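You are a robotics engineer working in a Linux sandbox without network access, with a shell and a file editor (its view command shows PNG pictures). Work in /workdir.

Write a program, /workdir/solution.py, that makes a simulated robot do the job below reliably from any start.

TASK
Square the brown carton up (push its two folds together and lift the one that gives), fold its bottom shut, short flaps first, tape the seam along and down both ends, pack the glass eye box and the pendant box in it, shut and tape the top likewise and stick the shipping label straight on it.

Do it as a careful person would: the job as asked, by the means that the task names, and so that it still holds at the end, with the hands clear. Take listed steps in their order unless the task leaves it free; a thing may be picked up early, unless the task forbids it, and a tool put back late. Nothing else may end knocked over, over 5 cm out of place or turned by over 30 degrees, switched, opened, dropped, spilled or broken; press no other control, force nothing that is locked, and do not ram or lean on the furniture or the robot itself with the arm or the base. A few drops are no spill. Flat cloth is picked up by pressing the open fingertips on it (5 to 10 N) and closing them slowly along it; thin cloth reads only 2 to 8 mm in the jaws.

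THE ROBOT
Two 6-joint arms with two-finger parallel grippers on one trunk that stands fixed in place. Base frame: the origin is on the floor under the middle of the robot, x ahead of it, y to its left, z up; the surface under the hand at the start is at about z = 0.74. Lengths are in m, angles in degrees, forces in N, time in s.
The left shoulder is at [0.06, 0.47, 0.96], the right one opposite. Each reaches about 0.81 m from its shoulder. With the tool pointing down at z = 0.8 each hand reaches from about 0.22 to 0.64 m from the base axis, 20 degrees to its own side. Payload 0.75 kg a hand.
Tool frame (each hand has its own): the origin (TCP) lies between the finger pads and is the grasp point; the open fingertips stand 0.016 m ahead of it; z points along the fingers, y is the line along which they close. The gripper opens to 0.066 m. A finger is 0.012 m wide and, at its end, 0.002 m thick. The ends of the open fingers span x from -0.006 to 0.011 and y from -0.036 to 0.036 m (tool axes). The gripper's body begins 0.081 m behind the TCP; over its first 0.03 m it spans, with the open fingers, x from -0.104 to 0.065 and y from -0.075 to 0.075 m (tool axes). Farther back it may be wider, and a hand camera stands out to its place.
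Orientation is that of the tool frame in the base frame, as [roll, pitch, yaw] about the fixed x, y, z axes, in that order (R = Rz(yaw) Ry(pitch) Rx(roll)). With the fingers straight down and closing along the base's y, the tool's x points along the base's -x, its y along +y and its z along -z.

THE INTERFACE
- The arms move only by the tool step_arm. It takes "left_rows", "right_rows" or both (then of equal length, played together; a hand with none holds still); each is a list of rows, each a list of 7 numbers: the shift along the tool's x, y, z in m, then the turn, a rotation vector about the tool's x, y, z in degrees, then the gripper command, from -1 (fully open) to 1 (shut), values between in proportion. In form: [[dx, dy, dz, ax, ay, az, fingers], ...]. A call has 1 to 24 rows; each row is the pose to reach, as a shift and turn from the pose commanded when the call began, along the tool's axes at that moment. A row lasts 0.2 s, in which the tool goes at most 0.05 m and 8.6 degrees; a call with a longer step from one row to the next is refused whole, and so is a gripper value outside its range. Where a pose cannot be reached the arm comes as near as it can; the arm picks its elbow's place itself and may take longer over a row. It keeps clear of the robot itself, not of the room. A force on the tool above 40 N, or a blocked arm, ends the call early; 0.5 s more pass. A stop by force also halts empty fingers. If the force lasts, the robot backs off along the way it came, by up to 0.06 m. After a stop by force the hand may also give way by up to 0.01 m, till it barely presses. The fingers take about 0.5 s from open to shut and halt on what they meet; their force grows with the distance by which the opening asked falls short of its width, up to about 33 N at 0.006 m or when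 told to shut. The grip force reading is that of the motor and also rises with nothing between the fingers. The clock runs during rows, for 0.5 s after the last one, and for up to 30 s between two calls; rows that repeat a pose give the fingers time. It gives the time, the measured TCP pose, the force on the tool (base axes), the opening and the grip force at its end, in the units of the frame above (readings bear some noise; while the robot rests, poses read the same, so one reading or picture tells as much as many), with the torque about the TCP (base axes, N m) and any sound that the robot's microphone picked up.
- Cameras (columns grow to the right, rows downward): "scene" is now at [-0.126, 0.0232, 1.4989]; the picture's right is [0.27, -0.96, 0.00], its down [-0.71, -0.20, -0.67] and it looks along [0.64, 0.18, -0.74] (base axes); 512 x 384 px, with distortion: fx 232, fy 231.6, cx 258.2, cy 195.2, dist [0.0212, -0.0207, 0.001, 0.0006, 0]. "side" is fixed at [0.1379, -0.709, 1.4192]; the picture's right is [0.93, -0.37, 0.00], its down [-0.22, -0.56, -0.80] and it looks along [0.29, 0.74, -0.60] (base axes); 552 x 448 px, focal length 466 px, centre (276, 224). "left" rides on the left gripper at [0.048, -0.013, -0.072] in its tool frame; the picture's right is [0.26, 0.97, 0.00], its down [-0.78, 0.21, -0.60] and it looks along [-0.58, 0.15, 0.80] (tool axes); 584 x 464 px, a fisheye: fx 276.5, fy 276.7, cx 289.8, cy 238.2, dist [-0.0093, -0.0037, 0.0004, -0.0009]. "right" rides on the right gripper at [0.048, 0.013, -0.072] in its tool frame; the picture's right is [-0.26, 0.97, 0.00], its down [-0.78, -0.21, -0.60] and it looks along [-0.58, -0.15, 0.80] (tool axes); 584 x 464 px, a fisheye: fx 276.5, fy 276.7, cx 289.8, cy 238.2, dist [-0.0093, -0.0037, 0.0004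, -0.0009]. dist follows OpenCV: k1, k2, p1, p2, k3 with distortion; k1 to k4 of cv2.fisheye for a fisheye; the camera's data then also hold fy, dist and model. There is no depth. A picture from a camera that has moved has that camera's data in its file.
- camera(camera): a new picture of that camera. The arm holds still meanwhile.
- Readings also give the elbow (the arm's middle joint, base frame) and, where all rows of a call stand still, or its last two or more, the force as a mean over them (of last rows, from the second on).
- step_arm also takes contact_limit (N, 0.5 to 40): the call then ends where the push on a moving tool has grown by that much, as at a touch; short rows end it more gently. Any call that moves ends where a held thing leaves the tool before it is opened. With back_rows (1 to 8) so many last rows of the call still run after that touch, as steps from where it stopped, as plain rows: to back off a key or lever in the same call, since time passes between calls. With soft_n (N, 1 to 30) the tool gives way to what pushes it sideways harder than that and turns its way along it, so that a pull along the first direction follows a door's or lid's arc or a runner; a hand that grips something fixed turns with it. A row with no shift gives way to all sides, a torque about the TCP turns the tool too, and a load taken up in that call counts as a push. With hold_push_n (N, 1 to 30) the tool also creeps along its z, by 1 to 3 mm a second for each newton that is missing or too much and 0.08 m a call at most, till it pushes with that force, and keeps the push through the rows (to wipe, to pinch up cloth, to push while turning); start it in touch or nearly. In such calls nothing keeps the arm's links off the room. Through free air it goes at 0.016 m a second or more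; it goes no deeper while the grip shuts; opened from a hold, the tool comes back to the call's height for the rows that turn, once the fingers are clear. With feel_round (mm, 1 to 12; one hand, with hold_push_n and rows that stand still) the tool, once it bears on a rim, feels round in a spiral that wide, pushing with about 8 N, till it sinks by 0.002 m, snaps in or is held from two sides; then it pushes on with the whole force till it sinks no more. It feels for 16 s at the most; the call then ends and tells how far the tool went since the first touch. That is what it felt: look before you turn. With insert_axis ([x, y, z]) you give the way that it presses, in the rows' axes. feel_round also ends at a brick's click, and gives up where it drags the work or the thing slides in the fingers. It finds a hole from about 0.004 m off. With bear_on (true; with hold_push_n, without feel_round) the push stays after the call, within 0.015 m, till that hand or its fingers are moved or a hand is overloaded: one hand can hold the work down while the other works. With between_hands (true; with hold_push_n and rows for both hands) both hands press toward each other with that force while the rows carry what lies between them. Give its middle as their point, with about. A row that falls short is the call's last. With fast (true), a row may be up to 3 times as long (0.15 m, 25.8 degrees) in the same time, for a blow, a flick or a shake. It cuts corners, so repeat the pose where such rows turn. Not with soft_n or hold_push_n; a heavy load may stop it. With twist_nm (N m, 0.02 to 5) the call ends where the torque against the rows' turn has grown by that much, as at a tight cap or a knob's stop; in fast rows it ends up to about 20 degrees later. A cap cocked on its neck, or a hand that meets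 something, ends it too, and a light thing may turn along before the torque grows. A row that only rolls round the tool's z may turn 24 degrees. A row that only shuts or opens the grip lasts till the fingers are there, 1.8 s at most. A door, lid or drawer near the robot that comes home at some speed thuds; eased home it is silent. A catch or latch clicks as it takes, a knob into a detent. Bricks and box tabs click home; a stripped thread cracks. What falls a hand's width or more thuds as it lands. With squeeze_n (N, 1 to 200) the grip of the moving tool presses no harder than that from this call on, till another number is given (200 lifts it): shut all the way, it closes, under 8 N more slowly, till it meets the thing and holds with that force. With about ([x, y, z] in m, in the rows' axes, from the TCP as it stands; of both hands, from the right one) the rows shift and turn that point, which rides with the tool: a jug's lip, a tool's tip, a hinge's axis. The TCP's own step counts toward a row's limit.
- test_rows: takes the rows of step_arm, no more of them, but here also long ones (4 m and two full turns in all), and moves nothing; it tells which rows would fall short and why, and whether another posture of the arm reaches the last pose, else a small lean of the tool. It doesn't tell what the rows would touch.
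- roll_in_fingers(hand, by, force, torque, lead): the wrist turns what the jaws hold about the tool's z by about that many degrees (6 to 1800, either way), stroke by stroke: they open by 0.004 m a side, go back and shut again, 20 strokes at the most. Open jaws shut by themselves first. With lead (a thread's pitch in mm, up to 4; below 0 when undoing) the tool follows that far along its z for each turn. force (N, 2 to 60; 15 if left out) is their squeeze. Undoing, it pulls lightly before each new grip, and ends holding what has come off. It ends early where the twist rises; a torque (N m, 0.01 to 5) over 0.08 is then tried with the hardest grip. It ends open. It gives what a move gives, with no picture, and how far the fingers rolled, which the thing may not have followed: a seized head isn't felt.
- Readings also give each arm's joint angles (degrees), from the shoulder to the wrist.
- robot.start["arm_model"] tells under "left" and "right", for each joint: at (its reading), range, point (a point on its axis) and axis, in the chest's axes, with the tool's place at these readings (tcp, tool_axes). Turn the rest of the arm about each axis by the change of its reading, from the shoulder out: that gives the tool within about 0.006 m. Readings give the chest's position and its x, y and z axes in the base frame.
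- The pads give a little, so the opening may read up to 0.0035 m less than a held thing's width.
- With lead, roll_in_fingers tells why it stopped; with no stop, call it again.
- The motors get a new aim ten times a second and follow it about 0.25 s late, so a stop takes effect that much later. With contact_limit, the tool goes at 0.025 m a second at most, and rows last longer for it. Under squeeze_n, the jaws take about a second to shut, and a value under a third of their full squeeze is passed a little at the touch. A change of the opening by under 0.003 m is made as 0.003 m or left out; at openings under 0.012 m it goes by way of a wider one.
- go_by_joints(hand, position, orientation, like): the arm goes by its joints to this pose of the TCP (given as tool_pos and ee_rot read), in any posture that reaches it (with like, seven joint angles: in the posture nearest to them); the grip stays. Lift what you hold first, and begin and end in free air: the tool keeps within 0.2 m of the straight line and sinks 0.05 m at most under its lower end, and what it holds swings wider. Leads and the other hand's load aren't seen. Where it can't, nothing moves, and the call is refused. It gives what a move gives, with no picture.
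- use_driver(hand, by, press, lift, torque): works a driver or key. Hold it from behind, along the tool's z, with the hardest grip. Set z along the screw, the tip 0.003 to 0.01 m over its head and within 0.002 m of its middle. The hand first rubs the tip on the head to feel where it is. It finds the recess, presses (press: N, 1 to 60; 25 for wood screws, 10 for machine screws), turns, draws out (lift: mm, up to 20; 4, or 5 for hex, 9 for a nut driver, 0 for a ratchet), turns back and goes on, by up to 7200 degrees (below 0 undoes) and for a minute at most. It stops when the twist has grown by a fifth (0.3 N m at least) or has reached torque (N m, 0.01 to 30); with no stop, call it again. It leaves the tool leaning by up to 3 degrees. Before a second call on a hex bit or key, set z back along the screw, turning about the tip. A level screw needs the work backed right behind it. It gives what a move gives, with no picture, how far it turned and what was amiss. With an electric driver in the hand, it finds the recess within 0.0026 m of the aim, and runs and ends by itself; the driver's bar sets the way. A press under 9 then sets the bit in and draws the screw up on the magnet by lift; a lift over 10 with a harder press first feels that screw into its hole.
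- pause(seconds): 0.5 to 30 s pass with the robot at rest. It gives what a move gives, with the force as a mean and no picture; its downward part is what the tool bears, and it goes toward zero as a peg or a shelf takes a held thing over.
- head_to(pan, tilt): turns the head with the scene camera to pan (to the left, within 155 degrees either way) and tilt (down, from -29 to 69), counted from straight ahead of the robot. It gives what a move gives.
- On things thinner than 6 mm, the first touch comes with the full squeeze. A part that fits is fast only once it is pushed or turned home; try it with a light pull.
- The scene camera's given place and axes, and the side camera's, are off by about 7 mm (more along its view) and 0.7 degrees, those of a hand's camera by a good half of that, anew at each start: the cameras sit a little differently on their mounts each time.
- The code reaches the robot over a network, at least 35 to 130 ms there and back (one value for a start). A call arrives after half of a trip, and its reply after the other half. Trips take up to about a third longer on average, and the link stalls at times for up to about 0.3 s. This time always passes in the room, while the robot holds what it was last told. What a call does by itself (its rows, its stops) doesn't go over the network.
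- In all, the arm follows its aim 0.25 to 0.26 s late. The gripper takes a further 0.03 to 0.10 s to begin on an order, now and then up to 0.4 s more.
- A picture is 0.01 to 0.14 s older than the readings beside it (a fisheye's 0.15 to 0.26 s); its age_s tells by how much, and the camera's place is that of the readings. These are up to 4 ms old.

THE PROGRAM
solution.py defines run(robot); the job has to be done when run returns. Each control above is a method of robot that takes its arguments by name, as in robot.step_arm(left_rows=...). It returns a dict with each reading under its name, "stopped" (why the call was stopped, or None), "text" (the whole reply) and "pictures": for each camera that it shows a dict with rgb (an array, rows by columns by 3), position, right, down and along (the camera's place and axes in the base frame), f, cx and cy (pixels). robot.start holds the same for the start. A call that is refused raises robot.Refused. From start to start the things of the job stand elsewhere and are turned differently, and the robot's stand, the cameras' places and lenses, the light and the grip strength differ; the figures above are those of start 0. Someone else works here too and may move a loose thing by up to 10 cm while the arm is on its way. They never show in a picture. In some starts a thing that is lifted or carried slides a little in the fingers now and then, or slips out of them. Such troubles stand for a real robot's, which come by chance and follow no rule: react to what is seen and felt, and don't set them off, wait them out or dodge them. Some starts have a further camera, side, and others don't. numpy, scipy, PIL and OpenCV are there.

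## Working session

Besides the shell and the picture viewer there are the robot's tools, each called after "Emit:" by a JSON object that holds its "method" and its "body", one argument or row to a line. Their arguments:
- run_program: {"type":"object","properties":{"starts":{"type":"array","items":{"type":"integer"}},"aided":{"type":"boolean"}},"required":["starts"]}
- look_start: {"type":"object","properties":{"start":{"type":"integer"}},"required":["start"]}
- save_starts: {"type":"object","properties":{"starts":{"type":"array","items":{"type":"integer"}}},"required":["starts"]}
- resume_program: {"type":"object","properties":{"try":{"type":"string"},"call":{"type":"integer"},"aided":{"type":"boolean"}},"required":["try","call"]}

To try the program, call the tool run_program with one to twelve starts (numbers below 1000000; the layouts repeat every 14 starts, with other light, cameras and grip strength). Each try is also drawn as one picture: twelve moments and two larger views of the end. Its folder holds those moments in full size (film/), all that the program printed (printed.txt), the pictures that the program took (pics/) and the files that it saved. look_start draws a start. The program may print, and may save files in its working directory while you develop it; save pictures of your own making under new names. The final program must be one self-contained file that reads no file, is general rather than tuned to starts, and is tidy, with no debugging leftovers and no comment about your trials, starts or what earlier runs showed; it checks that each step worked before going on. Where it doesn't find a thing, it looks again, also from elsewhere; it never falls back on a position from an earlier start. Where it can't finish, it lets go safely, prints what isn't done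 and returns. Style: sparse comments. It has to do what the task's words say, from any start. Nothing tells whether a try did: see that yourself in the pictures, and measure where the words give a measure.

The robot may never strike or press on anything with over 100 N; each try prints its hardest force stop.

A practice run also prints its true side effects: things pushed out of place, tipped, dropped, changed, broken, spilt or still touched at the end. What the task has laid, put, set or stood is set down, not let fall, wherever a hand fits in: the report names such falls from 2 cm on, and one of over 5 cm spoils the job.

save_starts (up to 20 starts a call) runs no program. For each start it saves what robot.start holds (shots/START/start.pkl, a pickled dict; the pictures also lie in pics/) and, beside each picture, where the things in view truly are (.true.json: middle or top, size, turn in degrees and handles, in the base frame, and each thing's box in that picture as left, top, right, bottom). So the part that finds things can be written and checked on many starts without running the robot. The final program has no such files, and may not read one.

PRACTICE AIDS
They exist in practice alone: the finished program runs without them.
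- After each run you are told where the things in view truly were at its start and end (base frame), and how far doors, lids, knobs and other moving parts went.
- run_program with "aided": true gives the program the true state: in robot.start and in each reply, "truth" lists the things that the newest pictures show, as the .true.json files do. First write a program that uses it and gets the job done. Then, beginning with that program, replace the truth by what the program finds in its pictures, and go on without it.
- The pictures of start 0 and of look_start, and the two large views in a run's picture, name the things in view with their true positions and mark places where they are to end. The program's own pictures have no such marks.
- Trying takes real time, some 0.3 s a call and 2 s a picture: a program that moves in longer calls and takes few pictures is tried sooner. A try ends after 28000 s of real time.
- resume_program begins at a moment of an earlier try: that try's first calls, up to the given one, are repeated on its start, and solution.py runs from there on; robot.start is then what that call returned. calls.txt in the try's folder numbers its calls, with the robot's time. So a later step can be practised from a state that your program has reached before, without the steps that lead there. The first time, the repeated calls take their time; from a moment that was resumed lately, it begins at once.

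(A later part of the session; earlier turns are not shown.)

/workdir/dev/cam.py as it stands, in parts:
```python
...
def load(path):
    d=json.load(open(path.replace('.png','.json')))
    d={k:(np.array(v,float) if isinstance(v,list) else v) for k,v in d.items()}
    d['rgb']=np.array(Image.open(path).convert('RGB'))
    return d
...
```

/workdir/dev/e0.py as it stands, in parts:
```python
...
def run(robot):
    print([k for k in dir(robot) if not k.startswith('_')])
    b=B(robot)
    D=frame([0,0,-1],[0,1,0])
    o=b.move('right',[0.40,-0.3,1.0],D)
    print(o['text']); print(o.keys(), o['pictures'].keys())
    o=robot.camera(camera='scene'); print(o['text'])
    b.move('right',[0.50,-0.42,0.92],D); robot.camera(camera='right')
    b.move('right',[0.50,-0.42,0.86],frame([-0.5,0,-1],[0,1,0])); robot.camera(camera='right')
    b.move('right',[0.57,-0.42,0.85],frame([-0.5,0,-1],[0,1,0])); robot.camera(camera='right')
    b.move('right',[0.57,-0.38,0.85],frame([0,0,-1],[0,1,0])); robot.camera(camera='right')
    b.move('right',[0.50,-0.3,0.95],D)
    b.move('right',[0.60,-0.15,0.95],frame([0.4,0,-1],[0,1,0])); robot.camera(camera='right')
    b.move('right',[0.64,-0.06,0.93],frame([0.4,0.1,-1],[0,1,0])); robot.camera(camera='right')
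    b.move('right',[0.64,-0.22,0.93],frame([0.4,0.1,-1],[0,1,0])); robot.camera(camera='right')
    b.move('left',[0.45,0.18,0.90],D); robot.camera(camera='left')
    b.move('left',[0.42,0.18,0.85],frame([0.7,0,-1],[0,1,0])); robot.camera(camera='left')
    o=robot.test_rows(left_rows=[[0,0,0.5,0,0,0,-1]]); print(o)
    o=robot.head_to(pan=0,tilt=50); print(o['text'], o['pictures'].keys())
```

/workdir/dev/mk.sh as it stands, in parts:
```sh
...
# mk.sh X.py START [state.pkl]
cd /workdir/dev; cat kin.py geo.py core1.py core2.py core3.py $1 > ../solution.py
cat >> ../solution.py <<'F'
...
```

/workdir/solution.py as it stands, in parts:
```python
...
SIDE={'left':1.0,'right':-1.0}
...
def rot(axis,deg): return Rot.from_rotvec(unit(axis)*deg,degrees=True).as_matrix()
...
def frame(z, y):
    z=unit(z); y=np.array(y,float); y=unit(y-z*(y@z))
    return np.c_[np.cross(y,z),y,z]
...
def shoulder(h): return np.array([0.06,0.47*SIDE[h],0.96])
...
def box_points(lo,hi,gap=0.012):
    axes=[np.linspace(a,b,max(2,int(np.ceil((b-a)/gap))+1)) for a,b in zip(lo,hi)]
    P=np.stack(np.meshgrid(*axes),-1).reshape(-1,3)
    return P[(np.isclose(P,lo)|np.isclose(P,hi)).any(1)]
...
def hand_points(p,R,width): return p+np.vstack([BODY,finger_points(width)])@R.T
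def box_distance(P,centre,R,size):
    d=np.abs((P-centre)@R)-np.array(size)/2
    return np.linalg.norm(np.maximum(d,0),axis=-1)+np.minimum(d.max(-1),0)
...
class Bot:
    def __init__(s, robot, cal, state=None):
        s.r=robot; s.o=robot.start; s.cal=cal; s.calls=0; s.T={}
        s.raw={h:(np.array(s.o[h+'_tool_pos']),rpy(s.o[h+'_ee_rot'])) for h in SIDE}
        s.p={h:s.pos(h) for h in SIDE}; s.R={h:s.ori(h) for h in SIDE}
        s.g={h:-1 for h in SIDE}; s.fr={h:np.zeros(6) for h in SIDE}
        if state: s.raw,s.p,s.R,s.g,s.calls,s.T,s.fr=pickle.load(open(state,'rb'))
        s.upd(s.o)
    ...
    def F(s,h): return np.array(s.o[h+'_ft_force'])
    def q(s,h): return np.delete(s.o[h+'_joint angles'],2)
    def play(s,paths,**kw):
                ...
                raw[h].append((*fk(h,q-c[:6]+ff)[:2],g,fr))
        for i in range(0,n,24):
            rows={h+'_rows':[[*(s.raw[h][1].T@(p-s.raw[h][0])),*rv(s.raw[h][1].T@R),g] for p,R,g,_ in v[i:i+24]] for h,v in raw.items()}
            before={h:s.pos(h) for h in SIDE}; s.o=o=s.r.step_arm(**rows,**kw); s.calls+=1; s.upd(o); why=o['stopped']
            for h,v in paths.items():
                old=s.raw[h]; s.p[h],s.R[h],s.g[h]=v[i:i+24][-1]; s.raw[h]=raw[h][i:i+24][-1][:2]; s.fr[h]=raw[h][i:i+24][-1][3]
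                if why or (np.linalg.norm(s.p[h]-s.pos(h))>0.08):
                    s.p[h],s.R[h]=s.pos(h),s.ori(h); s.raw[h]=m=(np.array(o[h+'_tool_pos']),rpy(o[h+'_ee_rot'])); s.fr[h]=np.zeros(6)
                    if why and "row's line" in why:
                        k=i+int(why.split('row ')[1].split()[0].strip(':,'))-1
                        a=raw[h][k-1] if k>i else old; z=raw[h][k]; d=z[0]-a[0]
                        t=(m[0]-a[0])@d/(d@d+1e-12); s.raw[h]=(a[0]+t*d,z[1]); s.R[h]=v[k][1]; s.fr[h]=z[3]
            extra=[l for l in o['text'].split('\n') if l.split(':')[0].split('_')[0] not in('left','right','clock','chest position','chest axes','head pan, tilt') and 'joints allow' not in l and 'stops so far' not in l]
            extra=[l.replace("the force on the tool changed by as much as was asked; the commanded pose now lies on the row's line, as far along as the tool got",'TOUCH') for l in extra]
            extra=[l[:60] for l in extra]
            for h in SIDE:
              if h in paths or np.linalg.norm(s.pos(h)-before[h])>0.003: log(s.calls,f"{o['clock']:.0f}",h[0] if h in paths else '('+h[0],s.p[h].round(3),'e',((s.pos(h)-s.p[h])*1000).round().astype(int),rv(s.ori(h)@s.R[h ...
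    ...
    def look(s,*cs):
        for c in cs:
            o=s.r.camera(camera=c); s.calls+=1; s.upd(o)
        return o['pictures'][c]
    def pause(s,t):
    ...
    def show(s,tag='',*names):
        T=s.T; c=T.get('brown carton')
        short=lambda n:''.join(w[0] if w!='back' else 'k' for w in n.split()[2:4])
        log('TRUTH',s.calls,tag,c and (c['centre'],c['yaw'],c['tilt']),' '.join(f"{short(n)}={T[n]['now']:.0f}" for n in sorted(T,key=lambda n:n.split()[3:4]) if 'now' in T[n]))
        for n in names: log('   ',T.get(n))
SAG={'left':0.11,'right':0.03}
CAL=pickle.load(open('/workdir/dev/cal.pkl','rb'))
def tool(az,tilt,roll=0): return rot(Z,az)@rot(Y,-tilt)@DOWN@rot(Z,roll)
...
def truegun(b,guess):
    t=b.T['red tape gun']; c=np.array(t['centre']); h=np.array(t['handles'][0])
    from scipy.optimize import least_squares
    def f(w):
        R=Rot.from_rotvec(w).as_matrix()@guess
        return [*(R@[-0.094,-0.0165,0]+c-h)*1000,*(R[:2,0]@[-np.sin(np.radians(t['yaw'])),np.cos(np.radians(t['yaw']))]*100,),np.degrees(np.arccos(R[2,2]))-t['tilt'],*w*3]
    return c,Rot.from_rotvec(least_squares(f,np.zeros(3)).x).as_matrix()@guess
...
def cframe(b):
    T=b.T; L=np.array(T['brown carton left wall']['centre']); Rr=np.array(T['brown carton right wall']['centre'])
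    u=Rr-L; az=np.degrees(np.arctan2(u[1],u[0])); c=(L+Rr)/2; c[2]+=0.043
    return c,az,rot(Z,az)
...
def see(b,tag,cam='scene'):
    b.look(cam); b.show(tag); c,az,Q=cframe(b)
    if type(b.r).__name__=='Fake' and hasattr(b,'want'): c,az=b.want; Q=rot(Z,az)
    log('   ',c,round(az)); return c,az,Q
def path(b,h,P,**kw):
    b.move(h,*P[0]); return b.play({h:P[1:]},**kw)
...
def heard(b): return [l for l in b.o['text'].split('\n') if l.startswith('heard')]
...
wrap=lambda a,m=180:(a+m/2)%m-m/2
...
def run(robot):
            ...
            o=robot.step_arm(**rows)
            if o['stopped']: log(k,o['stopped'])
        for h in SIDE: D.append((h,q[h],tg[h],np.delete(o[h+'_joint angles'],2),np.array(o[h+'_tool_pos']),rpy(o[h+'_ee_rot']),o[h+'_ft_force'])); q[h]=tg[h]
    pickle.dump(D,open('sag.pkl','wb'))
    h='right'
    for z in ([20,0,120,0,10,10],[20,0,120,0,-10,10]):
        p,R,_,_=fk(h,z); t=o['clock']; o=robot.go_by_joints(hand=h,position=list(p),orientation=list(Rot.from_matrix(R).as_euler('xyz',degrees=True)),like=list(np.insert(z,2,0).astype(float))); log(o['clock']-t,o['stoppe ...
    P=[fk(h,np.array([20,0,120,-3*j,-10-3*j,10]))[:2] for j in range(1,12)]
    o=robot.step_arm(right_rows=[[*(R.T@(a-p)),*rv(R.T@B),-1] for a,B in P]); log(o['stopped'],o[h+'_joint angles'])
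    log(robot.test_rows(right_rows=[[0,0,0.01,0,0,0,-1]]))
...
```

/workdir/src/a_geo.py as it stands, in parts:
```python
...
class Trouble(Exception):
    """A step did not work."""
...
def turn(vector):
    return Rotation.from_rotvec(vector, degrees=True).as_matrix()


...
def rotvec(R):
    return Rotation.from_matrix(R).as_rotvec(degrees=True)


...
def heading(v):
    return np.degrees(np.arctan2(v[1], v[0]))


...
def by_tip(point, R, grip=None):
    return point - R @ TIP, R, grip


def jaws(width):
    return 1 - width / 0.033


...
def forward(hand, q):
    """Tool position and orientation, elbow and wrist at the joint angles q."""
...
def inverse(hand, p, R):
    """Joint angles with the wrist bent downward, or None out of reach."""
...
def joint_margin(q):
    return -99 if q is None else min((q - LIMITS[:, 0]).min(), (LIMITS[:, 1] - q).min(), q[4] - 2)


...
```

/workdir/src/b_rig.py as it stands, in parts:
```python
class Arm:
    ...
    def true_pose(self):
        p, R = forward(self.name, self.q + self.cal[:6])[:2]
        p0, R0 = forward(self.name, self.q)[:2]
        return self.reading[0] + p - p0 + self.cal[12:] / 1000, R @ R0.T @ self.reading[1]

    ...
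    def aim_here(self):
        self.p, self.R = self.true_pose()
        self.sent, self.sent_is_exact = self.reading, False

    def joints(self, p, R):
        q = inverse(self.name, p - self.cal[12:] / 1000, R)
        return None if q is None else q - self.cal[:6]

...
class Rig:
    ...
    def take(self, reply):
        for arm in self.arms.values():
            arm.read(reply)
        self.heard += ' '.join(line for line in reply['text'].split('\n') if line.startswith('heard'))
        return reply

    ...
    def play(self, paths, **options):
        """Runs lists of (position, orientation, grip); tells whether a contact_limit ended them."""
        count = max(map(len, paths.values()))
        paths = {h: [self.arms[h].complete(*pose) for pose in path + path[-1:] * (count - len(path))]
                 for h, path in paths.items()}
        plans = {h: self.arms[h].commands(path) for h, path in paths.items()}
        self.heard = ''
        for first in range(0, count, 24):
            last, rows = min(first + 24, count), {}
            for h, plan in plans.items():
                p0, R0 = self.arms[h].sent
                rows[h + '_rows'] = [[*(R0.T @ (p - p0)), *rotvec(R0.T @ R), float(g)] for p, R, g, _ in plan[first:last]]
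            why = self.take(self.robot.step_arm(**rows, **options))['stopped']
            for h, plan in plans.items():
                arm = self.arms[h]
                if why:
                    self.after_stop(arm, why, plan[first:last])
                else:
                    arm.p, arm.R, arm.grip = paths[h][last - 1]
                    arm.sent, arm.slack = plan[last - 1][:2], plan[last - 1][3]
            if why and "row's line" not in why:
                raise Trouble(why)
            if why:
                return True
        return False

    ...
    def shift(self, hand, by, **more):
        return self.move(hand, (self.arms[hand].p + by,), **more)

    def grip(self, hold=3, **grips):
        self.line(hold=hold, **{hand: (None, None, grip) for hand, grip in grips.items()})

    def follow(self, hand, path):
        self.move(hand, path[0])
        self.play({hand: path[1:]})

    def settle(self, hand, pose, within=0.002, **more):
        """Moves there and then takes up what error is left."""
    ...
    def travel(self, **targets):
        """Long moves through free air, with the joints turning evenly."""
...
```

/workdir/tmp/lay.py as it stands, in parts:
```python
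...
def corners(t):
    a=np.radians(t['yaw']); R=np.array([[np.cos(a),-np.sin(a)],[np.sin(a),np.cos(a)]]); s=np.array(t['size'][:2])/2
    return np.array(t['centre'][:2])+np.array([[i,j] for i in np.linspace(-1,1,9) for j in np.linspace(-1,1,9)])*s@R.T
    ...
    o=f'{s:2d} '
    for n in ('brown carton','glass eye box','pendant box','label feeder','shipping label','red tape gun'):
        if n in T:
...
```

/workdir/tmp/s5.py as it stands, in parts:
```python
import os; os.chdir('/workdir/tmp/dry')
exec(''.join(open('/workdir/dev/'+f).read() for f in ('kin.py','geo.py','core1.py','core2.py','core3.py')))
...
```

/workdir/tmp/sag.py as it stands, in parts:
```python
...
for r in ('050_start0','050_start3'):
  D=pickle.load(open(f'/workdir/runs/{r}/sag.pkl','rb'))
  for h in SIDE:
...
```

```bash
cd /workdir/src && cat > c_things.py <<'EOF'

# ---------------------------------------------------------------- the things

HALF_LONG, HALF_WIDE, WALL, CARD, FLAP = 0.1068, 0.0938, 0.086, 0.0035, 0.094
FLAPS = 'LRFK'  # the short flaps at -u and +u, the long ones at -v and +v


@dataclass
class Carton:
    """Own axes: u along the seam, v across it, w toward the end being worked on.

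    That end faces up at pitch 0 and the robot at pitch 90. The walls meet at `shear` degrees.
    """
    centre: np.ndarray
    az: float
    pitch: float = 0.0
    shear: float = 90.0
    flaps: dict = field(default_factory=lambda: dict.fromkeys(FLAPS, 0.0))
    far_end_shut: bool = False

    @property
    def R(self):
        return rot(Z, self.az) @ rot(X, self.pitch)

    def at(self, u, v, w):
        """A point measured from the middle of the rim."""
        return self.centre + self.R @ [u, v, w + WALL / 2]

    def hinge(self, name, angle):
        """Middle of a flap's crease and the directions up the flap, to its inner side and along the crease."""
        slant = np.array([cos(self.shear), sin(self.shear), 0])
        sign = -1 if name in 'LF' else 1
        if name in 'LR':
            middle, crease, outward = sign * HALF_LONG * X - 0.004 * Z, slant, sign * np.cross(slant, Z)
        else:
            middle, crease, outward = sign * HALF_WIDE * slant, X, sign * Y
        up, inner = Z * cos(angle) - outward * sin(angle), -outward * cos(angle) - Z * sin(angle)
        return self.at(*middle), self.R @ up, self.R @ inner, self.R @ crease

    def pinch(self, name, angle, aside, lean, grip, back=0.0, radius=0.074):
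        """Jaws round a short flap, aside from its middle and leaning along its edge."""
        hinge, up, _, crease = self.hinge(name, angle)
        R = frame(crease * sin(lean) - up * cos(lean), np.cross(up, crease))
        return hinge + up * radius + crease * aside - back * R[:, 2], R, grip

    def push(self, name, angle, radius, aside, R, grip=SHUT, off=0.003):
        """Fingertip on the outer face of a flap."""
        hinge, up, inner, crease = self.hinge(name, angle)
        return by_tip(hinge + up * radius + crease * aside - inner * off, R, grip)

    def with_flaps(self, **angles):
        return replace(self, flaps={**self.flaps, **angles})

    def with_shear(self, shear):
        """The same carton lying on the same wall."""
        move = HALF_WIDE * np.array([cos(shear) - cos(self.shear), sin(shear) - sin(self.shear), 0])
        return replace(self, centre=self.centre + self.R @ move, shear=shear)

    def placed(self, xy, az):
        return replace(self, centre=np.array([xy[0], xy[1], self.centre[2]]), az=az)

    def panels(self):
        """Walls and flaps as (centre, axes, size)."""
        out = []
        for name in FLAPS:
            short = name in 'LR'
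            length = 2 * (HALF_WIDE if short else HALF_LONG)
            hinge, up, inner, crease = self.hinge(name, 0)
            middle = hinge - up * ((hinge - self.centre) @ up)
            out.append((middle, np.c_[up, inner, crease], (WALL, CARD, length + CARD)))
            for mirror, angle in ((np.eye(3), self.flaps[name]), (np.eye(3) - 2 * np.outer(up, up), 90 * self.far_end_shut)):
                hinge, *axes = self.hinge(name, angle)
                axes = np.column_stack(axes)
                out.append((middle + mirror @ (hinge + axes[:, 0] * FLAP / 2 - middle), mirror @ axes,
                            (FLAP, CARD, length - 0.009)))
        return out


@dataclass
class Block:
    """Something that stands on the table."""
    xy: np.ndarray
    yaw: float
    size: tuple

    def at(self, x, y, z):
        return np.array([*self.xy, TABLE]) + rot(Z, self.yaw) @ [x, y, z]

    def panels(self):
        return [(self.at(0, 0, self.size[2] / 2), rot(Z, self.yaw), self.size)]


BOXES = {'pendant box': (0.13, 0.052, 0.04), 'glass eye box': (0.11, 0.055, 0.05)}
GUN = (0.307, 0.125, 0.058)
GUN_GRIP = (-0.06, -0.014, 0.025)
# Once lifted, the gun swings in the jaws till its handle rests on the hand.
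ROLLER_IN_HAND, GUN_IN_HAND = np.array([-0.1613, -0.0381, 0.1233]), tool(0, 38).T
ROLLER = 0.011

EOF
cat > e_job.py <<'EOF'

# ---------------------------------------------------------------- the job

PARK = {h: (np.array([0.30, 0.33 * s, 1.05]), tool(-35 * s, 10), OPEN) for h, s in SIDE.items()}
FOLD_SPOT, FOLD_AZ = (0.39, -0.08), -88
TAPE_SPOT, TAPE_AZ = (0.385, -0.075), -45
FLIP_SPOT = (0.41, -0.075)
PACK_SPOT = (0.37, -0.06)
AJAR = jaws(0.052)


def both(poses):
    """Turns a list of poses for both hands into a list for each hand."""
    return {hand: [pose[hand] for pose in poses] for hand in SIDE}


class Job:
    def __init__(self, robot):
        self.rig = Rig(robot)
        self.eyes = Eyes(self.rig)
        self.carton = None
        self.things = {}

    def look(self, **flaps):
        self.carton = self.eyes.carton(self.carton.with_flaps(**flaps))
        return self.carton

    def rise(self, *hands, height=1.02):
        arms = [self.rig.arms[h] for h in hands]
        self.rig.line(**{a.name: ([a.p[0], a.p[1] + 0.03 * SIDE[a.name], max(a.p[2], height)],) for a in arms})

    def park(self, *hands):
        self.rig.travel(**{hand: PARK[hand] for hand in hands})

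    def survey(self):
        self.park(*SIDE)
        self.carton, self.things = self.eyes.survey()

    # ------------------------------------------------------------ squaring up and turning over

    def square_up(self):
        rig, carton = self.rig, self.carton
        Q, foot = rot(Z, carton.az), carton.with_shear(0).centre
        foot[2] = TABLE
        stop, lifter = Q @ tool(0, 12), Q @ tool(180, 15)

        def left(u, z):
            return by_tip(foot + Q @ [u, 0, z], stop, SHUT)

        def right(u, z):
            return by_tip(foot + Q @ [u, 0, z], lifter, jaws(0.04))

        def arc(first, last, radius):
            rig.play({'right': [right(0.105 + radius * cos(t) + 0.004 * sin(t), radius * sin(t) + 0.004)
                                for t in np.linspace(first, last, int((last - first) / 2.5) + 1)]})

        rig.travel(left=left(-0.121, 0.12), right=right(0.305, 0.12))
        for hand, pose in (('left', left(-0.121, 0.02)), ('right', right(0.305, 0.02))):
            rig.settle(hand, pose, within=0.003)
            rig.shift(hand, -0.04 * Z, step=0.003, contact_limit=6)
            rig.shift(hand, 0.002 * Z)
        rig.shift('left', Q @ [0.014, 0, 0], step=0.005)
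        rig.shift('right', Q @ [-0.04, 0, 0.001], step=0.003, contact_limit=8)
        rig.shift('right', Q @ [-0.014, 0, 0], step=0.003)
        rig.shift('right', Q @ [-0.003, 0, 0.024], step=0.003)
        arc(8, 42, 0.170)
        self.carton = carton.with_shear(42)
        self.look()
        rig.shift('left', Q @ [-0.008, 0, 0.03])
        rig.shift('left', Q @ [-0.09, 0, 0.14])
        arc(42, 88, 0.172)
        arc(88, 128, 0.177)
        rig.pause(12)
        rig.shift('right', Q @ [0.02, 0, 0.04], step=0.005)
        rig.shift('right', Q @ [0.15, 0, 0.06], step=0.005)
        self.park(*SIDE)
        self.carton = carton.with_shear(78)
        self.look()

    def stand_up(self, spot, az):
        """Takes the lying carton by its near short flaps and turns that end up."""
        rig, carton = self.rig, self.carton

        def hands(carton, grip, bend=0, back=0.0):
            return {h: carton.pinch(name, -bend, 0.05, -18, grip, back, 0.07) for h, name in zip(SIDE, 'LR')}

        rig.travel(**hands(replace(carton, centre=carton.centre + 0.12 * Z), AJAR, back=0.07))
        rig.line(**hands(carton, AJAR, back=0.06))
        rig.line(step=0.01, **hands(carton, AJAR))
        rig.grip(left=SHUT, right=SHUT)
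        carton = carton.with_shear(90)
        rig.line(step=0.005, swing=2, **hands(carton, SHUT))
        way = [hands(replace(carton, centre=carton.centre + 0.02 * t * Z), SHUT) for t in (0.25, 0.5, 0.75, 1)]
        below = WALL / 2 + (2 * CARD if carton.far_end_shut else FLAP)
        for t in np.linspace(0, 1, 25)[1:]:
            pitch = 90 * (1 - t)
            height = TABLE + 0.02 + below * cos(pitch) + HALF_WIDE * sin(pitch)
            now = replace(carton, centre=np.array([*mix(carton.centre[:2], spot, t), height]), pitch=pitch,
                          az=mix(carton.az, az, t))
            way.append(hands(now, SHUT, 42 * min(1, 1.5 * t)))
        rig.play(both(way))
        now.centre[2] = TABLE + below - 0.001
        rig.line(step=0.005, **hands(now, SHUT, 42))
        rig.line(**hands(now, SHUT, 24))
        rig.line(hold=2, **hands(now, AJAR, 22))
        self.carton = now
        self.look(L=-21, R=-21)

    def flip(self):
        """Squeezes the end walls between the fingertips and lays the carton down, open end toward the robot."""
        rig, carton = self.rig, self.carton

        def hands(carton, gap):
            return {h: by_tip(carton.at(-s * (HALF_LONG + CARD / 2 + gap), -0.045, -WALL / 2),
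                              carton.R @ rot(X, 45) @ tool(90 - 90 * s, 90), OPEN) for h, s in SIDE.items()}

        rig.travel(**hands(replace(carton, centre=carton.centre + 0.12 * Z), 0.025))
        rig.line(**hands(carton, 0.02))
        rig.line(step=0.006, **hands(carton, -0.009))
        way = [hands(replace(carton, centre=carton.centre + 0.02 * t * Z), -0.009) for t in (0.25, 0.5, 0.75, 1)]
        for t in np.linspace(0, 1, 25)[1:]:
            height = TABLE + 0.02 + (WALL / 2 + FLAP) * cos(90 * t) + HALF_WIDE * sin(90 * t)
            now = replace(carton, centre=np.array([*mix(carton.centre[:2], FLIP_SPOT, t), height]), pitch=-90 * t)
            way.append(hands(now, -0.009))
        rig.play(both(way))
        now.centre[2] = TABLE + HALF_WIDE
        rig.line(step=0.005, **hands(now, -0.009))
        rig.line(step=0.008, **hands(now, 0.025))
        self.rise(*SIDE)
        self.park(*SIDE)
        self.carton = Carton(now.centre, now.az, 90, far_end_shut=True)
        self.look()

    # ------------------------------------------------------------ folding

    def fold_short_flaps(self):
        rig, carton = self.rig, self.carton

        def hands(carton, left, right, grip, back=0.0):
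            return dict(left=carton.pinch('L', left, 0.03, 0, grip, back), right=carton.pinch('R', right, 0.04, 36, grip, back))

        left, right = carton.flaps['L'], carton.flaps['R']
        if carton.far_end_shut:
            rig.travel(**hands(carton, left, right, AJAR, 0.06))
        rig.line(step=0.015, **hands(carton, left, right, AJAR))
        rig.grip(left=SHUT, right=SHUT)
        carton = carton.placed(FOLD_SPOT, FOLD_AZ)
        rig.line(step=0.01, **hands(replace(carton, centre=carton.centre + 0.003 * Z), -28, -22, SHUT))
        rig.line(**hands(replace(carton, centre=carton.centre - 0.002 * Z), -30, -22, SHUT))
        rig.play({'right': [hands(carton, -30, t, SHUT)['right'] for t in (*np.linspace(-22, 46, 14), *np.linspace(46, 22, 6))]})
        rig.grip(hold=2, right=AJAR)
        rig.shift('right', -0.06 * rig.right.R[:, 2])
        self.carton = carton
        carton = self.look(L=-30, R=20)

        def upright(angle):
            rest = (95 - angle) / 75
            return carton.R @ rot(Y, 15 * rest) @ tool(90, 1 + 12 * rest)

        rig.move('right', carton.push('R', 22, 0.13, -0.016, upright(20), AJAR, 0.04))
        rig.follow('right', [carton.push('R', t, 0.07, -0.016, upright(t)) for t in np.linspace(0, 95, 14)])
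        carton = self.look(R=92)
        rig.move('left', carton.pinch('L', -21, 0.03, 0, AJAR), hold=2)
        rig.shift('left', 0.02 * Y - 0.05 * rig.left.R[:, 2])
        R = carton.R @ tool(0, 48)
        rig.move('left', carton.push('L', -21, 0.13, -0.016, R, off=0.03))
        rig.follow('left', [carton.push('L', t, 0.075 - 0.025 * max(0, t / 95), -0.008, R) for t in np.linspace(-42, 95, 18)])
        carton = self.look(L=85)

        # The right hand spreads its fingers over both flaps.
        way = []
        for t in np.linspace(0, 1, 8):
            R = carton.R @ rot(Y, 7 * np.sqrt(abs(sin(180 * t)))) @ tool(90, 1 + 11 * t)
            way.append(by_tip(carton.at(0.036, -0.016, -0.008) + R[:, 1] * 0.033 * t, R, 1 - 2 * t))
        rig.follow('right', way + way[-1:] * 2)
        rig.shift('left', carton.R @ [-0.04, 0, 0.03])
        rig.shift('left', carton.R @ [-0.04, 0, 0.04])
        self.look(L=90, R=95)

    def fold_long_flaps(self):
        rig, carton = self.rig, self.carton

        def far(angle):
            rest = (90 - angle) / 90
            return carton.R @ rot(X, -8 * rest) @ tool(0, 45 + 8 * rest)

        rig.move('left', carton.push('K', -25, 0.068, -0.135, far(0)))
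        rig.follow('left', [carton.push('K', t, 0.065, -0.075, far(t)) for t in np.linspace(-25, 93, 18)])
        carton = self.look(K=89)
        R = carton.R @ tool(90, 3)
        rig.shift('right', carton.R @ [0.04, 0, 0.03])
        rig.move('right', by_tip(carton.at(0.04, 0.05, 0.025), R))
        rig.move('right', by_tip(carton.at(0.04, 0.05, -0.005), R), step=0.01)
        rig.shift('left', carton.R @ [-0.065, 0, 0.06])
        carton = self.look(L=90, R=90, K=90)

        def near(angle):
            return carton.R @ rot(X, 15 * (90 - max(angle, 0)) / 90) @ tool(0, 42)

        rig.move('left', carton.push('F', -25, 0.07, -0.135, near(0)))
        rig.follow('left', [carton.push('F', t, 0.07, -0.07, near(t)) for t in np.linspace(-25, 94, 18)])
        carton = self.look(F=90)

        # The left hand spreads its fingers over the seam and stands up on it.
        way = []
        for t in np.linspace(0, 1, 8):
            R = carton.R @ rot(X, 8 * np.sqrt(abs(sin(180 * t)))) @ tool(0, 42)
            way.append(by_tip(carton.at(-0.072, -0.025 - 0.008 * t, -0.006) + R[:, 1] * 0.033 * t, R, 1 - 2 * t))
        rig.follow('left', way + way[-1:] * 2)
        rig.shift('right', carton.R @ [0.035, -0.02, 0.03])
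        carton = self.look()
        rig.move('left', self.pads(carton.az, -0.005)['left'], step=0.015)

    # ------------------------------------------------------------ sliding the shut carton

    def pads(self, line, height):
        """Both hands upright on the lid, either side of its middle along the heading `line`."""
        rim, along = self.carton.at(0, 0, height), rot(Z, line)
        return dict(left=by_tip(rim + along @ [-0.075, 0, 0], tool(line, 10), OPEN),
                    right=by_tip(rim + along @ [0.075, 0.012, 0], tool(line + 90, 3), jaws(0.02)))

    def drag(self, spot, az):
        """Takes the carton along under both hands."""
        rig, carton = self.rig, self.carton
        goal = carton.placed(spot, az)
        count = 1 + int(max(abs(az - carton.az) / 3.5, np.linalg.norm(goal.centre - carton.centre) / 0.008))
        way = []
        for t in [*np.arange(1, count + 1) / count, 1]:
            Q = rot(Z, t * (az - carton.az))
            way.append({h: (mix(carton.centre, goal.centre, t) + Q @ (arm.p - carton.centre), Q @ arm.R)
                        for h, arm in rig.arms.items()})
        rig.play(both(way))
        self.carton = goal
        return self.look()

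    def slide_to(self, spot, az):
        """Turns the carton in strokes; the left hand stays on it at the end."""
        rig = self.rig
        for _ in range(6):
            todo = az - self.carton.az
            if abs(todo) < 3 and np.linalg.norm(self.carton.centre[:2] - spot) < 0.012:
                break
            stroke = todo / np.ceil(abs(todo) / 70)
            line = -65 - stroke / 2
            rig.travel(**self.pads(line, 0.03))
            rig.line(step=0.01, **self.pads(line, -0.004))
            self.drag(spot, self.carton.az + stroke)
            rig.line(**{h: (arm.p + 0.035 * Z,) for h, arm in rig.arms.items()})
            self.look()
        self.carton.az = wrap(self.carton.az, 180, -70)

    def to_tape_spot(self):
        rig = self.rig
        rig.move('right', self.pads(self.carton.az, 0.025)['right'])
        rig.move('right', self.pads(self.carton.az, -0.004)['right'], step=0.01)
        for _ in range(3):
            if abs(self.drag(TAPE_SPOT, TAPE_AZ).az - TAPE_AZ) < 2.5:
                break
        rig.shift('right', 0.035 * Z)
        self.look()

    def half_turn(self):
        self.slide_to(TAPE_SPOT, TAPE_AZ - 180)
        self.rig.travel(left=self.pads(self.carton.az, 0.03)['left'], right=PARK['right'])
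        self.rig.move('left', self.pads(self.carton.az, -0.005)['left'], step=0.01)

    # ------------------------------------------------------------ taping

    def gun_grasp(self, gun, lift=0.0, grip=None):
        p = gun.at(*GUN_GRIP)
        tilts = [t for t in range(26, -1, -2) if all(
            (q := self.rig.right.joints(p + z * Z, tool(gun.yaw, t))) is not None and q[4] > 12 for z in (0, 0.1))]
        if not tilts:
            raise Trouble('the tape gun is out of reach')
        return p + lift * Z, tool(gun.yaw, tilts[0]), grip

    def take_gun(self):
        rig, gun = self.rig, self.things['gun']
        self.rise('right')
        rig.travel(right=self.gun_grasp(gun, 0.14, AJAR))
        gun = self.things['gun'] = self.eyes.gun(gun)
        rig.settle('right', self.gun_grasp(gun, 0.04))
        rig.settle('right', self.gun_grasp(gun), step=0.01)
        rig.grip(hold=4, right=SHUT)
        rig.shift('right', 0.04 * Z, step=0.008)
        rig.shift('right', [-0.03, 0, 0.24], step=0.025)
        self.check_gun()

    def check_gun(self):
        if self.rig.right.width < 0.012:
            raise Trouble('the tape gun slipped out of the hand')

    def put_gun_back(self):
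        rig, gun = self.rig, self.things['gun']
        rig.travel(right=self.gun_grasp(gun, 0.28))
        rig.move('right', self.gun_grasp(gun, 0.07))
        rig.settle('right', self.gun_grasp(gun), step=0.01)
        rig.grip(hold=2, right=AJAR)
        rig.shift('right', 0.14 * Z)

    def roller(self, u, w, dip):
        """The right hand's pose with the roller's axle at (u, w) over the seam and the gun dipping by `dip`."""
        R = self.carton.R @ rot(Y, 180 - dip) @ rot(X, 90) @ GUN_IN_HAND.T
        return self.carton.at(u, 0, w) - R @ ROLLER_IN_HAND, R, SHUT

    def roll(self, *corners, step=0.008):
        way = []
        for a, b in zip(corners, corners[1:]):
            count = 1 + int(max(np.hypot(a[0] - b[0], a[1] - b[1]) / step, abs(a[2] - b[2]) / 3.5))
            way += [self.roller(*mix(a, b, i / count)) for i in range(1, count + 1)]
        self.rig.play({'right': way})
        self.check_gun()

    def bring_gun(self):
        rig, wall = self.rig, HALF_LONG + CARD / 2 + ROLLER
        self.look()
        rig.travel(right=self.roller(wall + 0.05, 0.06, 25))
        rig.move('right', self.roller(wall + 0.02, -0.055, 20))
        rig.settle('right', self.roller(wall + 0.012, -0.055, 20))

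    def lay_tape(self):
        """Rolls a strip up the right end wall and along the seam to past its middle."""
        rig, wall = self.rig, HALF_LONG + CARD / 2 + ROLLER
        for depth in np.arange(0, 0.031, 0.004):
            rig.move('right', self.roller(wall - depth, -0.055, 20), step=0.004)
            if 'rip' in rig.heard:
                break
        u, top = wall - depth - 0.002, ROLLER + CARD / 2
        self.roll((u, -0.055, 20), (u, -0.005, 20))
        self.look()
        self.roll((u, -0.005, 20), (wall - 0.012, top, 25), (HALF_LONG - 0.004, top - 0.004, 40), (HALF_LONG - 0.008, top - 0.006, 70), step=0.004)
        self.look()
        rig.move('left', by_tip(self.carton.at(-0.08, 0, -0.004), self.carton.R @ tool(0, 45)), step=0.015)
        self.roll((HALF_LONG - 0.008, top - 0.006, 70), (0.01, top - 0.006, 70))
        rig.shift('left', self.carton.R @ [-0.02, 0, 0.03])
        rig.shift('left', self.carton.R @ [-0.12, 0, 0.04])
        self.roll((0.01, top - 0.006, 70), (-0.03, top - 0.006, 70))
        self.roll((-0.03, top - 0.006, 70), (-0.03, 0.05, 70), (0.08, 0.06, 70), step=0.012)
        self.look()

    # ------------------------------------------------------------ packing

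    def pack(self, name, slot, lean):
        rig, arm = self.rig, self.rig.left
        box = self.things[name]
        others = [p for key, thing in self.things.items() if key != name for p in thing.panels()] + self.carton.panels()
        height = box.size[2] - 0.014

        def grasp(box, flip, lift=0.0, grip=OPEN):
            return box.at(0, 0, height + lift), tool(box.yaw + flip, 14), grip

        def room(flip):
            poses = [grasp(box, flip, lift) for lift in (0, 0.05, 0.1, 0.2)]
            if min(joint_margin(arm.joints(*pose[:2])) for pose in poses) < 5:
                return -1
            return min(box_distance(hand_points(*pose), *panel).min() for pose in poses for panel in others)

        flip = max((0, 180), key=room)
        rig.travel(left=grasp(box, flip, 0.2))
        rig.move('left', grasp(box, flip, 0.06))
        box = self.eyes.box(name, box)
        rig.settle('left', grasp(box, flip, 0.035))
        rig.settle('left', grasp(box, flip), step=0.008)
        rig.move('left', (None, None, SHUT), hold=6, squeeze_n=12)
        rig.shift('left', 0.22 * Z, step=0.025)
        carton = self.look()

        def inside(lift, ahead=0.0):
            R = carton.R @ rot(Y, -lean) @ tool(90, 14)
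            return carton.at(slot, ahead, height + lift - WALL + 0.027 * sin(lean)), R

        rig.travel(left=(carton.at(-0.04, -0.005, 0.16), carton.R @ tool(90, 14)))
        rig.move('left', inside(0.14, -0.005))
        rig.move('left', inside(0.02, -0.005), step=0.012)
        rig.move('left', inside(0, -0.005), step=0.005)
        self.look()
        rig.grip(left=OPEN)
        rig.move('left', inside(0.14, -0.005), step=0.015)
        rig.move('left', (carton.at(-0.08, 0, 0.16), carton.R @ tool(90, 14)), squeeze_n=200)
        del self.things[name]
        self.look()

    def clear_of_flaps(self):
        self.rig.line(**{h: (arm.p - 0.06 * arm.R[:, 2] - 0.02 * X + 0.01 * SIDE[h] * Y,) for h, arm in self.rig.arms.items()})
        self.park(*SIDE)
        self.look()

    def steps(self):
        def shut_and_tape(end):
            piece = [self.take_gun, self.bring_gun, self.lay_tape, self.put_gun_back]
            return [(f'folding the {end} shut', step) for step in (self.fold_short_flaps, self.fold_long_flaps)] + [
                (f'taping the {end}', step) for step in (self.to_tape_spot, *piece, self.half_turn, *piece)]

        return [('squaring the carton up', self.survey),
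                ('squaring the carton up', self.square_up),
                ('folding the bottom shut', lambda: self.stand_up(FOLD_SPOT, FOLD_AZ)),
                *shut_and_tape('bottom'),
                ('packing the boxes', lambda: (self.slide_to(TAPE_SPOT, -90), self.park(*SIDE))),
                ('packing the boxes', self.flip),
                ('packing the boxes', lambda: (self.stand_up(PACK_SPOT, -90), self.clear_of_flaps())),
                ('packing the boxes', lambda: self.pack('pendant box', 0.036, 14)),
                ('packing the boxes', lambda: self.pack('glass eye box', -0.036, 0)),
                *shut_and_tape('top')]

EOF
cat > z_dev.py <<'EOF'

# ================= dev harness
import pickle, traceback, os
np.set_printoptions(precision=3, suppress=True, linewidth=170)
LOG = open('log.txt', 'w')
def log(*a): print(*a, file=LOG, flush=True)
class Proxy:
    def __init__(s, robot, n=0, T=None):
        s.r = robot; s.n = n; s.T = dict(T or {}); s.start = s.o = robot.start; s.Refused = robot.Refused; s.upd(s.o); s.dry = type(robot).__name__ == 'Fake'
    def upd(s, o):
        s.o = o
        for t in o.get('truth', []): s.T[t['name']] = t
    def __getattr__(s, k):
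        f = getattr(s.r, k)
        def g(**kw):
            s.n += 1; o = f(**kw); s.upd(o); return o
        return g
_play = Rig.play
def play(s, paths, **kw):
    try: return _play(s, paths, **kw)
    finally:
        line = f"{s.robot.n} {s.robot.o['clock']:.0f}s"
        for h in paths:
            a = s.arms[h]; p, R = a.true_pose(); i = lambda v: ','.join(str(int(round(x))) for x in v)
            line += f" {h[0]}({i(a.p*1000)}) e{i((p-a.p)*1000)} r{np.linalg.norm(rotvec(R@a.R.T)):.0f} F{i(a.force)} w{a.width*1000:.1f}"
        why = s.robot.o['stopped']
        log(line, s.heard.replace('heard:', '#')[:60], ('TOUCH' if "row's line" in why else why[:110]) if why else '')
Rig.play = play
def true_carton(T, guess):
    g = lambda n: T['brown carton ' + n]
    L, Rr = np.array(g('left wall')['centre']), np.array(g('right wall')['centre'])
    c = replace(guess, centre=(L + Rr) / 2, az=wrap(heading(Rr - L), 180, guess.az))
    swapped = abs(wrap(c.az - heading(Rr - L))) > 90
    end = 'top' if guess.far_end_shut else 'bottom'
    names = dict(L='left', R='right', F='back' if guess.far_end_shut else 'front', K='front' if guess.far_end_shut else 'back')
    if swapped: names = dict(L=names['R'], R=names['L'], F=names['K'], K=names['F'])
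    c.flaps = {k: g(f'{v} {end} flap')['now'] for k, v in names.items()}
    c.shear = g('left wall')['now']
    return c
def true_block(T, n): return Block(np.array(T[n]['centre'][:2]), T[n]['yaw'], tuple(T[n]['size']))
def show(c): return f"({c.centre[0]*1000:.0f},{c.centre[1]*1000:.0f},{c.centre[2]*1000:.0f}) az{c.az:.1f} sh{c.shear:.0f} " + ' '.join(f'{k}{v:.0f}' for k, v in c.flaps.items())
class TrueEyes:
    def __init__(s, rig): s.rig = rig; s.r = rig.robot
    def snap(s, cam='scene', *info):
        o = s.rig.take(s.r.camera(camera=cam))
        if not s.r.dry: pickle.dump((o['pictures'][cam], dict(s.r.T), info, {h: (a.q, a.cal, a.reading, a.width) for h, a in s.rig.arms.items()}), open(f'see{s.r.n:03d}.pkl', 'wb'))
    def survey(s):
        s.snap(); T = s.r.T; c = T['brown carton']
        carton = Carton(np.array([*c['centre'][:2], TABLE + CARD / 2]), c['yaw'], 90, 0).with_shear(2)
        if 'red tape gun' not in T: s.snap('right')
        return carton, {'gun': true_block(T, 'red tape gun'), 'feeder': true_block(T, 'label feeder'), **{n: true_block(T, n) for n in BOXES}}
    def carton(s, guess):
        s.snap('scene', vars(guess))
        if s.r.dry: return guess
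        c = true_carton(s.r.T, guess); log('  SEE', s.r.n, show(c), 'tilt', s.r.T['brown carton']['tilt'])
        if guess.shear == 90: c.shear = 90
        if guess.pitch == 0: c.centre[2] = guess.centre[2]
        return c
    def gun(s, guess):
        s.snap('right'); return true_block(s.r.T, 'red tape gun')
    def box(s, name, guess):
        s.snap('left'); b = true_block(s.r.T, name); b.yaw = wrap(b.yaw, 180, guess.yaw); return b
if CFG.get('truth', True): Eyes = TrueEyes
def state(job):
    plain = lambda x: x and (type(x).__name__, vars(x))
    return dict(n=job.rig.robot.n, T=job.rig.robot.T, arms={h: vars(a) for h, a in job.rig.arms.items()}, carton=plain(job.carton), things={k: plain(v) for k, v in job.things.items()},
                more={k: v for k, v in vars(job).items() if k not in ('rig', 'eyes', 'carton', 'things')}, eyes={k: v for k, v in vars(job.eyes).items() if k not in ('rig', 'r', 'robot')})
def run(robot):
    st = pickle.load(open('/workdir/runs/' + CFG['state'], 'rb')) if CFG.get('state') else None
    r = Proxy(robot, *((st['n'], st['T']) if st else ())); job = Job(r); first = CFG.get('first', 0)
    if st:
        mk = lambda x: x and globals()[x[0]](**x[1])
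        for h, a in job.rig.arms.items(): vars(a).update(st['arms'][h])
        job.carton = mk(st['carton']); job.things = {k: mk(v) for k, v in st['things'].items()}; vars(job).update(st['more']); vars(job.eyes).update(st['eyes']); first = CFG.get('first', st['step'])
    elif not r.dry and CFG.get('truth', True):
        cal = pickle.load(open('/workdir/dev/cal.pkl', 'rb'))[CFG['start']]
        for h, a in job.rig.arms.items(): a.cal = cal[h]; a.aim_here()
    if r.dry: robot.job = job
    try:
        steps = job.steps()
        for i in range(first, min(len(steps), CFG.get('last', 99) + 1)):
            log('STEP', i, steps[i][1].__name__)
            if r.dry: robot.step = f'{i}:{steps[i][1].__name__}'
            steps[i][1]()
            pickle.dump(dict(state(job), step=i + 1), open(f'after{i}.pkl', 'wb')); log('SAVED', f'after{i}', 'call', r.n)
        if 'extra' in globals(): extra(job)
    except Exception as e:
        where = [f'{f.name}:{f.lineno}' for f in traceback.extract_tb(e.__traceback__)][1:]
        log('ERROR', repr(e)[:200], *where)
        if r.dry: print('ERROR', robot.step, repr(e)[:200], *where)
EOF
cat > mk.py <<'EOF'
#!/usr/bin/env python3
# mk.py key=value ... : dev build into solution.py (start=, state=run/afterN.pkl, first=, last=, extra=file, truth=0, dry=0,1,..)
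import sys,os,glob
cfg={}
for a in sys.argv[1:]:
    k,v=a.split('='); cfg[k]=int(v) if v.lstrip('-').isdigit() else v
src=''.join(open(f).read() for f in sorted(glob.glob('/workdir/src/[a-g]_*.py')))
src+=f'\nCFG={cfg!r}\n'+open('/workdir/src/z_dev.py').read()
if 'extra' in cfg: src+=open('/workdir/src/'+cfg['extra']).read()
open(cfg.get('out','/workdir/solution.py'),'w').write(src)
if 'dry' in cfg:
    for s in (range(14) if cfg['dry']=='all' else str(cfg['dry']).split(',')): os.system(f"python3 /workdir/src/dry.py {s} {cfg.get('out','/workdir/solution.py')}")
EOF
cat > dry.py <<'EOF'
#!/usr/bin/env python3
import sys,os,pickle,json,glob,numpy as np
os.makedirs('/workdir/tmp/dry',exist_ok=True); os.chdir('/workdir/tmp/dry')
G={'__name__':'__main__'}; exec(compile(open(sys.argv[2]).read(),'solution.py','exec'),G); globals().update({k:v for k,v in G.items() if not k.startswith('__')})
start=int(sys.argv[1]); G['Eyes']=G['TrueEyes']
GUNS={0:(0.474,-0.426,10),1:(0.58,-0.384,-1),3:(0.574,-0.44,9)}
if os.path.exists('/workdir/src/guns.json'): GUNS.update({int(k):v for k,v in json.load(open('/workdir/src/guns.json')).items()})
GP=np.vstack([box_points(np.array([-153,-25,-15]),np.array([-31,-3,15]),20),[(34+54*cos(a),8+54*sin(a),z) for a in range(0,360,20) for z in (-29,29)],[(142.5+11*cos(a),-51.5+11*sin(a),z) for a in range(0,360,45) for z in (-27,27)]])/1000-[0.1425,-0.0515,0.002]
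class Fake:
    class Refused(Exception): pass
    def __init__(s):
        s.o=pickle.load(open(f'/workdir/shots/{start}/start.pkl','rb')); s.T={}; s.worst={}; s.step=''
        for f in glob.glob(f'/workdir/shots/{start}/pics/*.true.json'):
            for t in json.load(open(f))['things']: s.T[t['name']]=t
        if 'red tape gun' not in s.T:
            g=GUNS.get(start,GUNS[0]); s.T['red tape gun']={'name':'red tape gun','centre':[g[0],g[1],0.769],'size':[0.307,0.125,0.058],'yaw':g[2]}
        s.raw={h:(np.array(s.o[h+'_tool_pos']),Rotation.from_euler('xyz',s.o[h+'_ee_rot'],degrees=True).as_matrix()) for h in SIDE}; s.g={h:-1 for h in SIDE}; s.n=0
        if CFG.get('state'):
            st=pickle.load(open('/workdir/runs/'+CFG['state'],'rb')); s.raw={h:a['sent'] for h,a in st['arms'].items()}; s.g={h:a['grip'] for h,a in st['arms'].items()}; s.T.update(st['T']); s.n=st['n']
        s.q={h:inverse(h,*s.raw[h]) for h in SIDE}; s.rows=0; s.start=s.read(); s.n-=1
    def read(s,why=None):
        s.n+=1; o=dict(s.o); o.update(stopped=why,text='heard: rip snap',truth=list(s.T.values()),clock=s.rows*0.2+s.n*0.6)
        for h,(p,R) in s.raw.items():
            q=s.q[h]+(s.sag(h) if hasattr(s,'job') else 0); p,R=forward(h,q)[:2]
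            o[h+'_tool_pos']=p; o[h+'_ee_rot']=Rotation.from_matrix(R).as_euler('xyz',degrees=True); o[h+'_joint angles']=np.insert(q,2,0); o[h+'_width']=max(0.033*(1-s.g[h]),0.022)
        o['pictures']={c:None for c in('left','right','scene','side')}
        return o
    def sag(s,h):
        tcp,_,e,w=forward(h,s.q[h]); load=sum(k*np.hypot(*(a-shoulder(h))[:2]) for k,a in((8.8,e),(8.8,w),(4.9,tcp))); return np.array([0,0.15+0.1*load,0.5,0,0,0])
    def note(s,k,v,lim):
        if v<lim and v<s.worst.get((s.step,k),(99,))[0]: s.worst[s.step,k]=(v,s.n+1)
    def step_arm(s,**kw):
        P={}; n=len(kw.get('left_rows') or kw.get('right_rows')); base=dict(s.raw); job=s.job; s.rows+=n
        for i in range(n):
            for h in SIDE:
                if h+'_rows' in kw:
                    r=kw[h+'_rows'][i]; p0,R0=base[h]; p=p0+R0@r[:3]; R=R0@turn(r[3:6]); w=rotvec(s.raw[h][1].T@R)
                    if np.linalg.norm(p-s.raw[h][0])>0.05 or np.linalg.norm(w)>8.6: s.note(h+' ROWLONG',-1,0)
                    s.raw[h]=(p,R); s.g[h]=r[6]; q=inverse(h,p,R)
                    s.note(h+' jump',-np.abs(q-s.q[h]).max(),-22); s.q[h]=q
                    s.note(h+' j6',q[4],8); s.note(h+' j4',q[2],24); s.note(h+' j5',175-abs(q[3]),6); s.note(h+' j7',175-abs(q[5]),6)
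                a=job.rig.arms[h]; p,R=a.pose(s.q[h]+s.sag(h)); P[h]=hand_points(p,R,s.g[h]); w=forward(h,s.q[h])[3]
                held=h=='right' and s.g[h]==1 and any(k in s.step for k in('gun','tape')) and p[2]>0.83 and 'spot' not in s.step
                if held: P[h]=np.vstack([P[h],p+R@ROLLER_IN_HAND+GP@(R@GUN_IN_HAND).T])
                if h+'_rows' not in kw: continue
                s.note(h+' table',(P[h][:,2].min()-0.74)*1000,6); s.note(h+' platform',1000*box_distance(np.vstack([P[h],w-[0,0,0.03]]),[-0.11,0,0.733],np.eye(3),[0.6,1.4,0.2]).min(),10)
                for k,t in job.things.items():
                    if not(h=='right' and k=='gun' and any(z in s.step for z in('gun','lay'))): s.note(h+' '+k,1000*min(box_distance(P[h],*b).min() for b in t.panels()),8)
                if 'leaflet' in s.T: t=s.T['leaflet']; s.note(h+' leaflet',1000*box_distance(P[h],t['centre'],rot(Z,t['yaw']),t['size']).min(),8)
                if job.carton and CFG.get('cc'): s.note(h+' body-carton',1000*min(box_distance(P[h][:len(HAND_BODY)],*b).min() for b in job.carton.panels()),5)
            if np.linalg.norm(s.raw['left'][0]-s.raw['right'][0])<0.45: s.note('hands',1000*np.linalg.norm(P['left'][:,None]-P['right'],axis=-1).min(),18)
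            if 'contact_limit' in kw and i==n*45//100: return s.read(f"stopped in row {i+1} (x): row's line")
        return s.read()
    def go_by_joints(s,**k): return s.read()
    def camera(s,camera): return s.read()
    def pause(s,seconds): return s.read()
    def head_to(s,**k): return s.read()
f=Fake(); G['run'](f); out={}
for (st,k),(v,n) in f.worst.items(): out.setdefault(st,[]).append(f'{k.replace("left","L").replace("right","R")}={v:.0f}@{n}')
print(f'[{start}] calls {f.n} t {f.rows*0.2+f.n*0.6:.0f}',*[f"\n  {st}: "+', '.join(v) for st,v in out.items()])
EOF
chmod +x mk.py; python3 mk.py start=0 dry=0
```

```text
ERROR 0:survey KeyError('label feeder') survey:461 survey:881 true_block:870
[0] calls 4 t 4
```

```bash
cd /workdir/src && python3 - <<'EOF'
s=open('z_dev.py').read()
s=s.replace("""def true_block(T, n): return""","""def true_block(T, n):
    if n == 'label feeder':
        t = T['shipping label']; return Block(np.array(t['centre'][:2]) + 0.026 * rot(Z, t['yaw'] + 90)[:2, 0], t['yaw'] + 90, (0.118, 0.12, 0.075))
    return""")
open('z_dev.py','w').write(s)
EOF
python3 mk.py start=0 dry=0
```

```text
ERROR 16:flip Trouble('the left hand cannot reach [0.344 0.041 0.93 ]') flip:549 play:850 play:244 commands:191
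[0] calls 210 t 355 
  1:square_up: L table=-3@10, L feeder=-0@10, R gun=-5@16, R table=-0@16, hands=12@27 
  3:fold_short_flaps: hands=16@66 
  4:fold_long_flaps: hands=5@87 
  5:to_tape_spot: hands=3@92 
  6:take_gun: hands=3@94, R table=-3@107 
  9:put_gun_back: R table=-12@130 
  10:half_turn: hands=2@149 
  11:take_gun: R table=-3@170 
  14:put_gun_back: R table=-12@193 
  15:<lambda>: hands=7@202 
  16:flip: L j7=3@208, R j7=4@208
```

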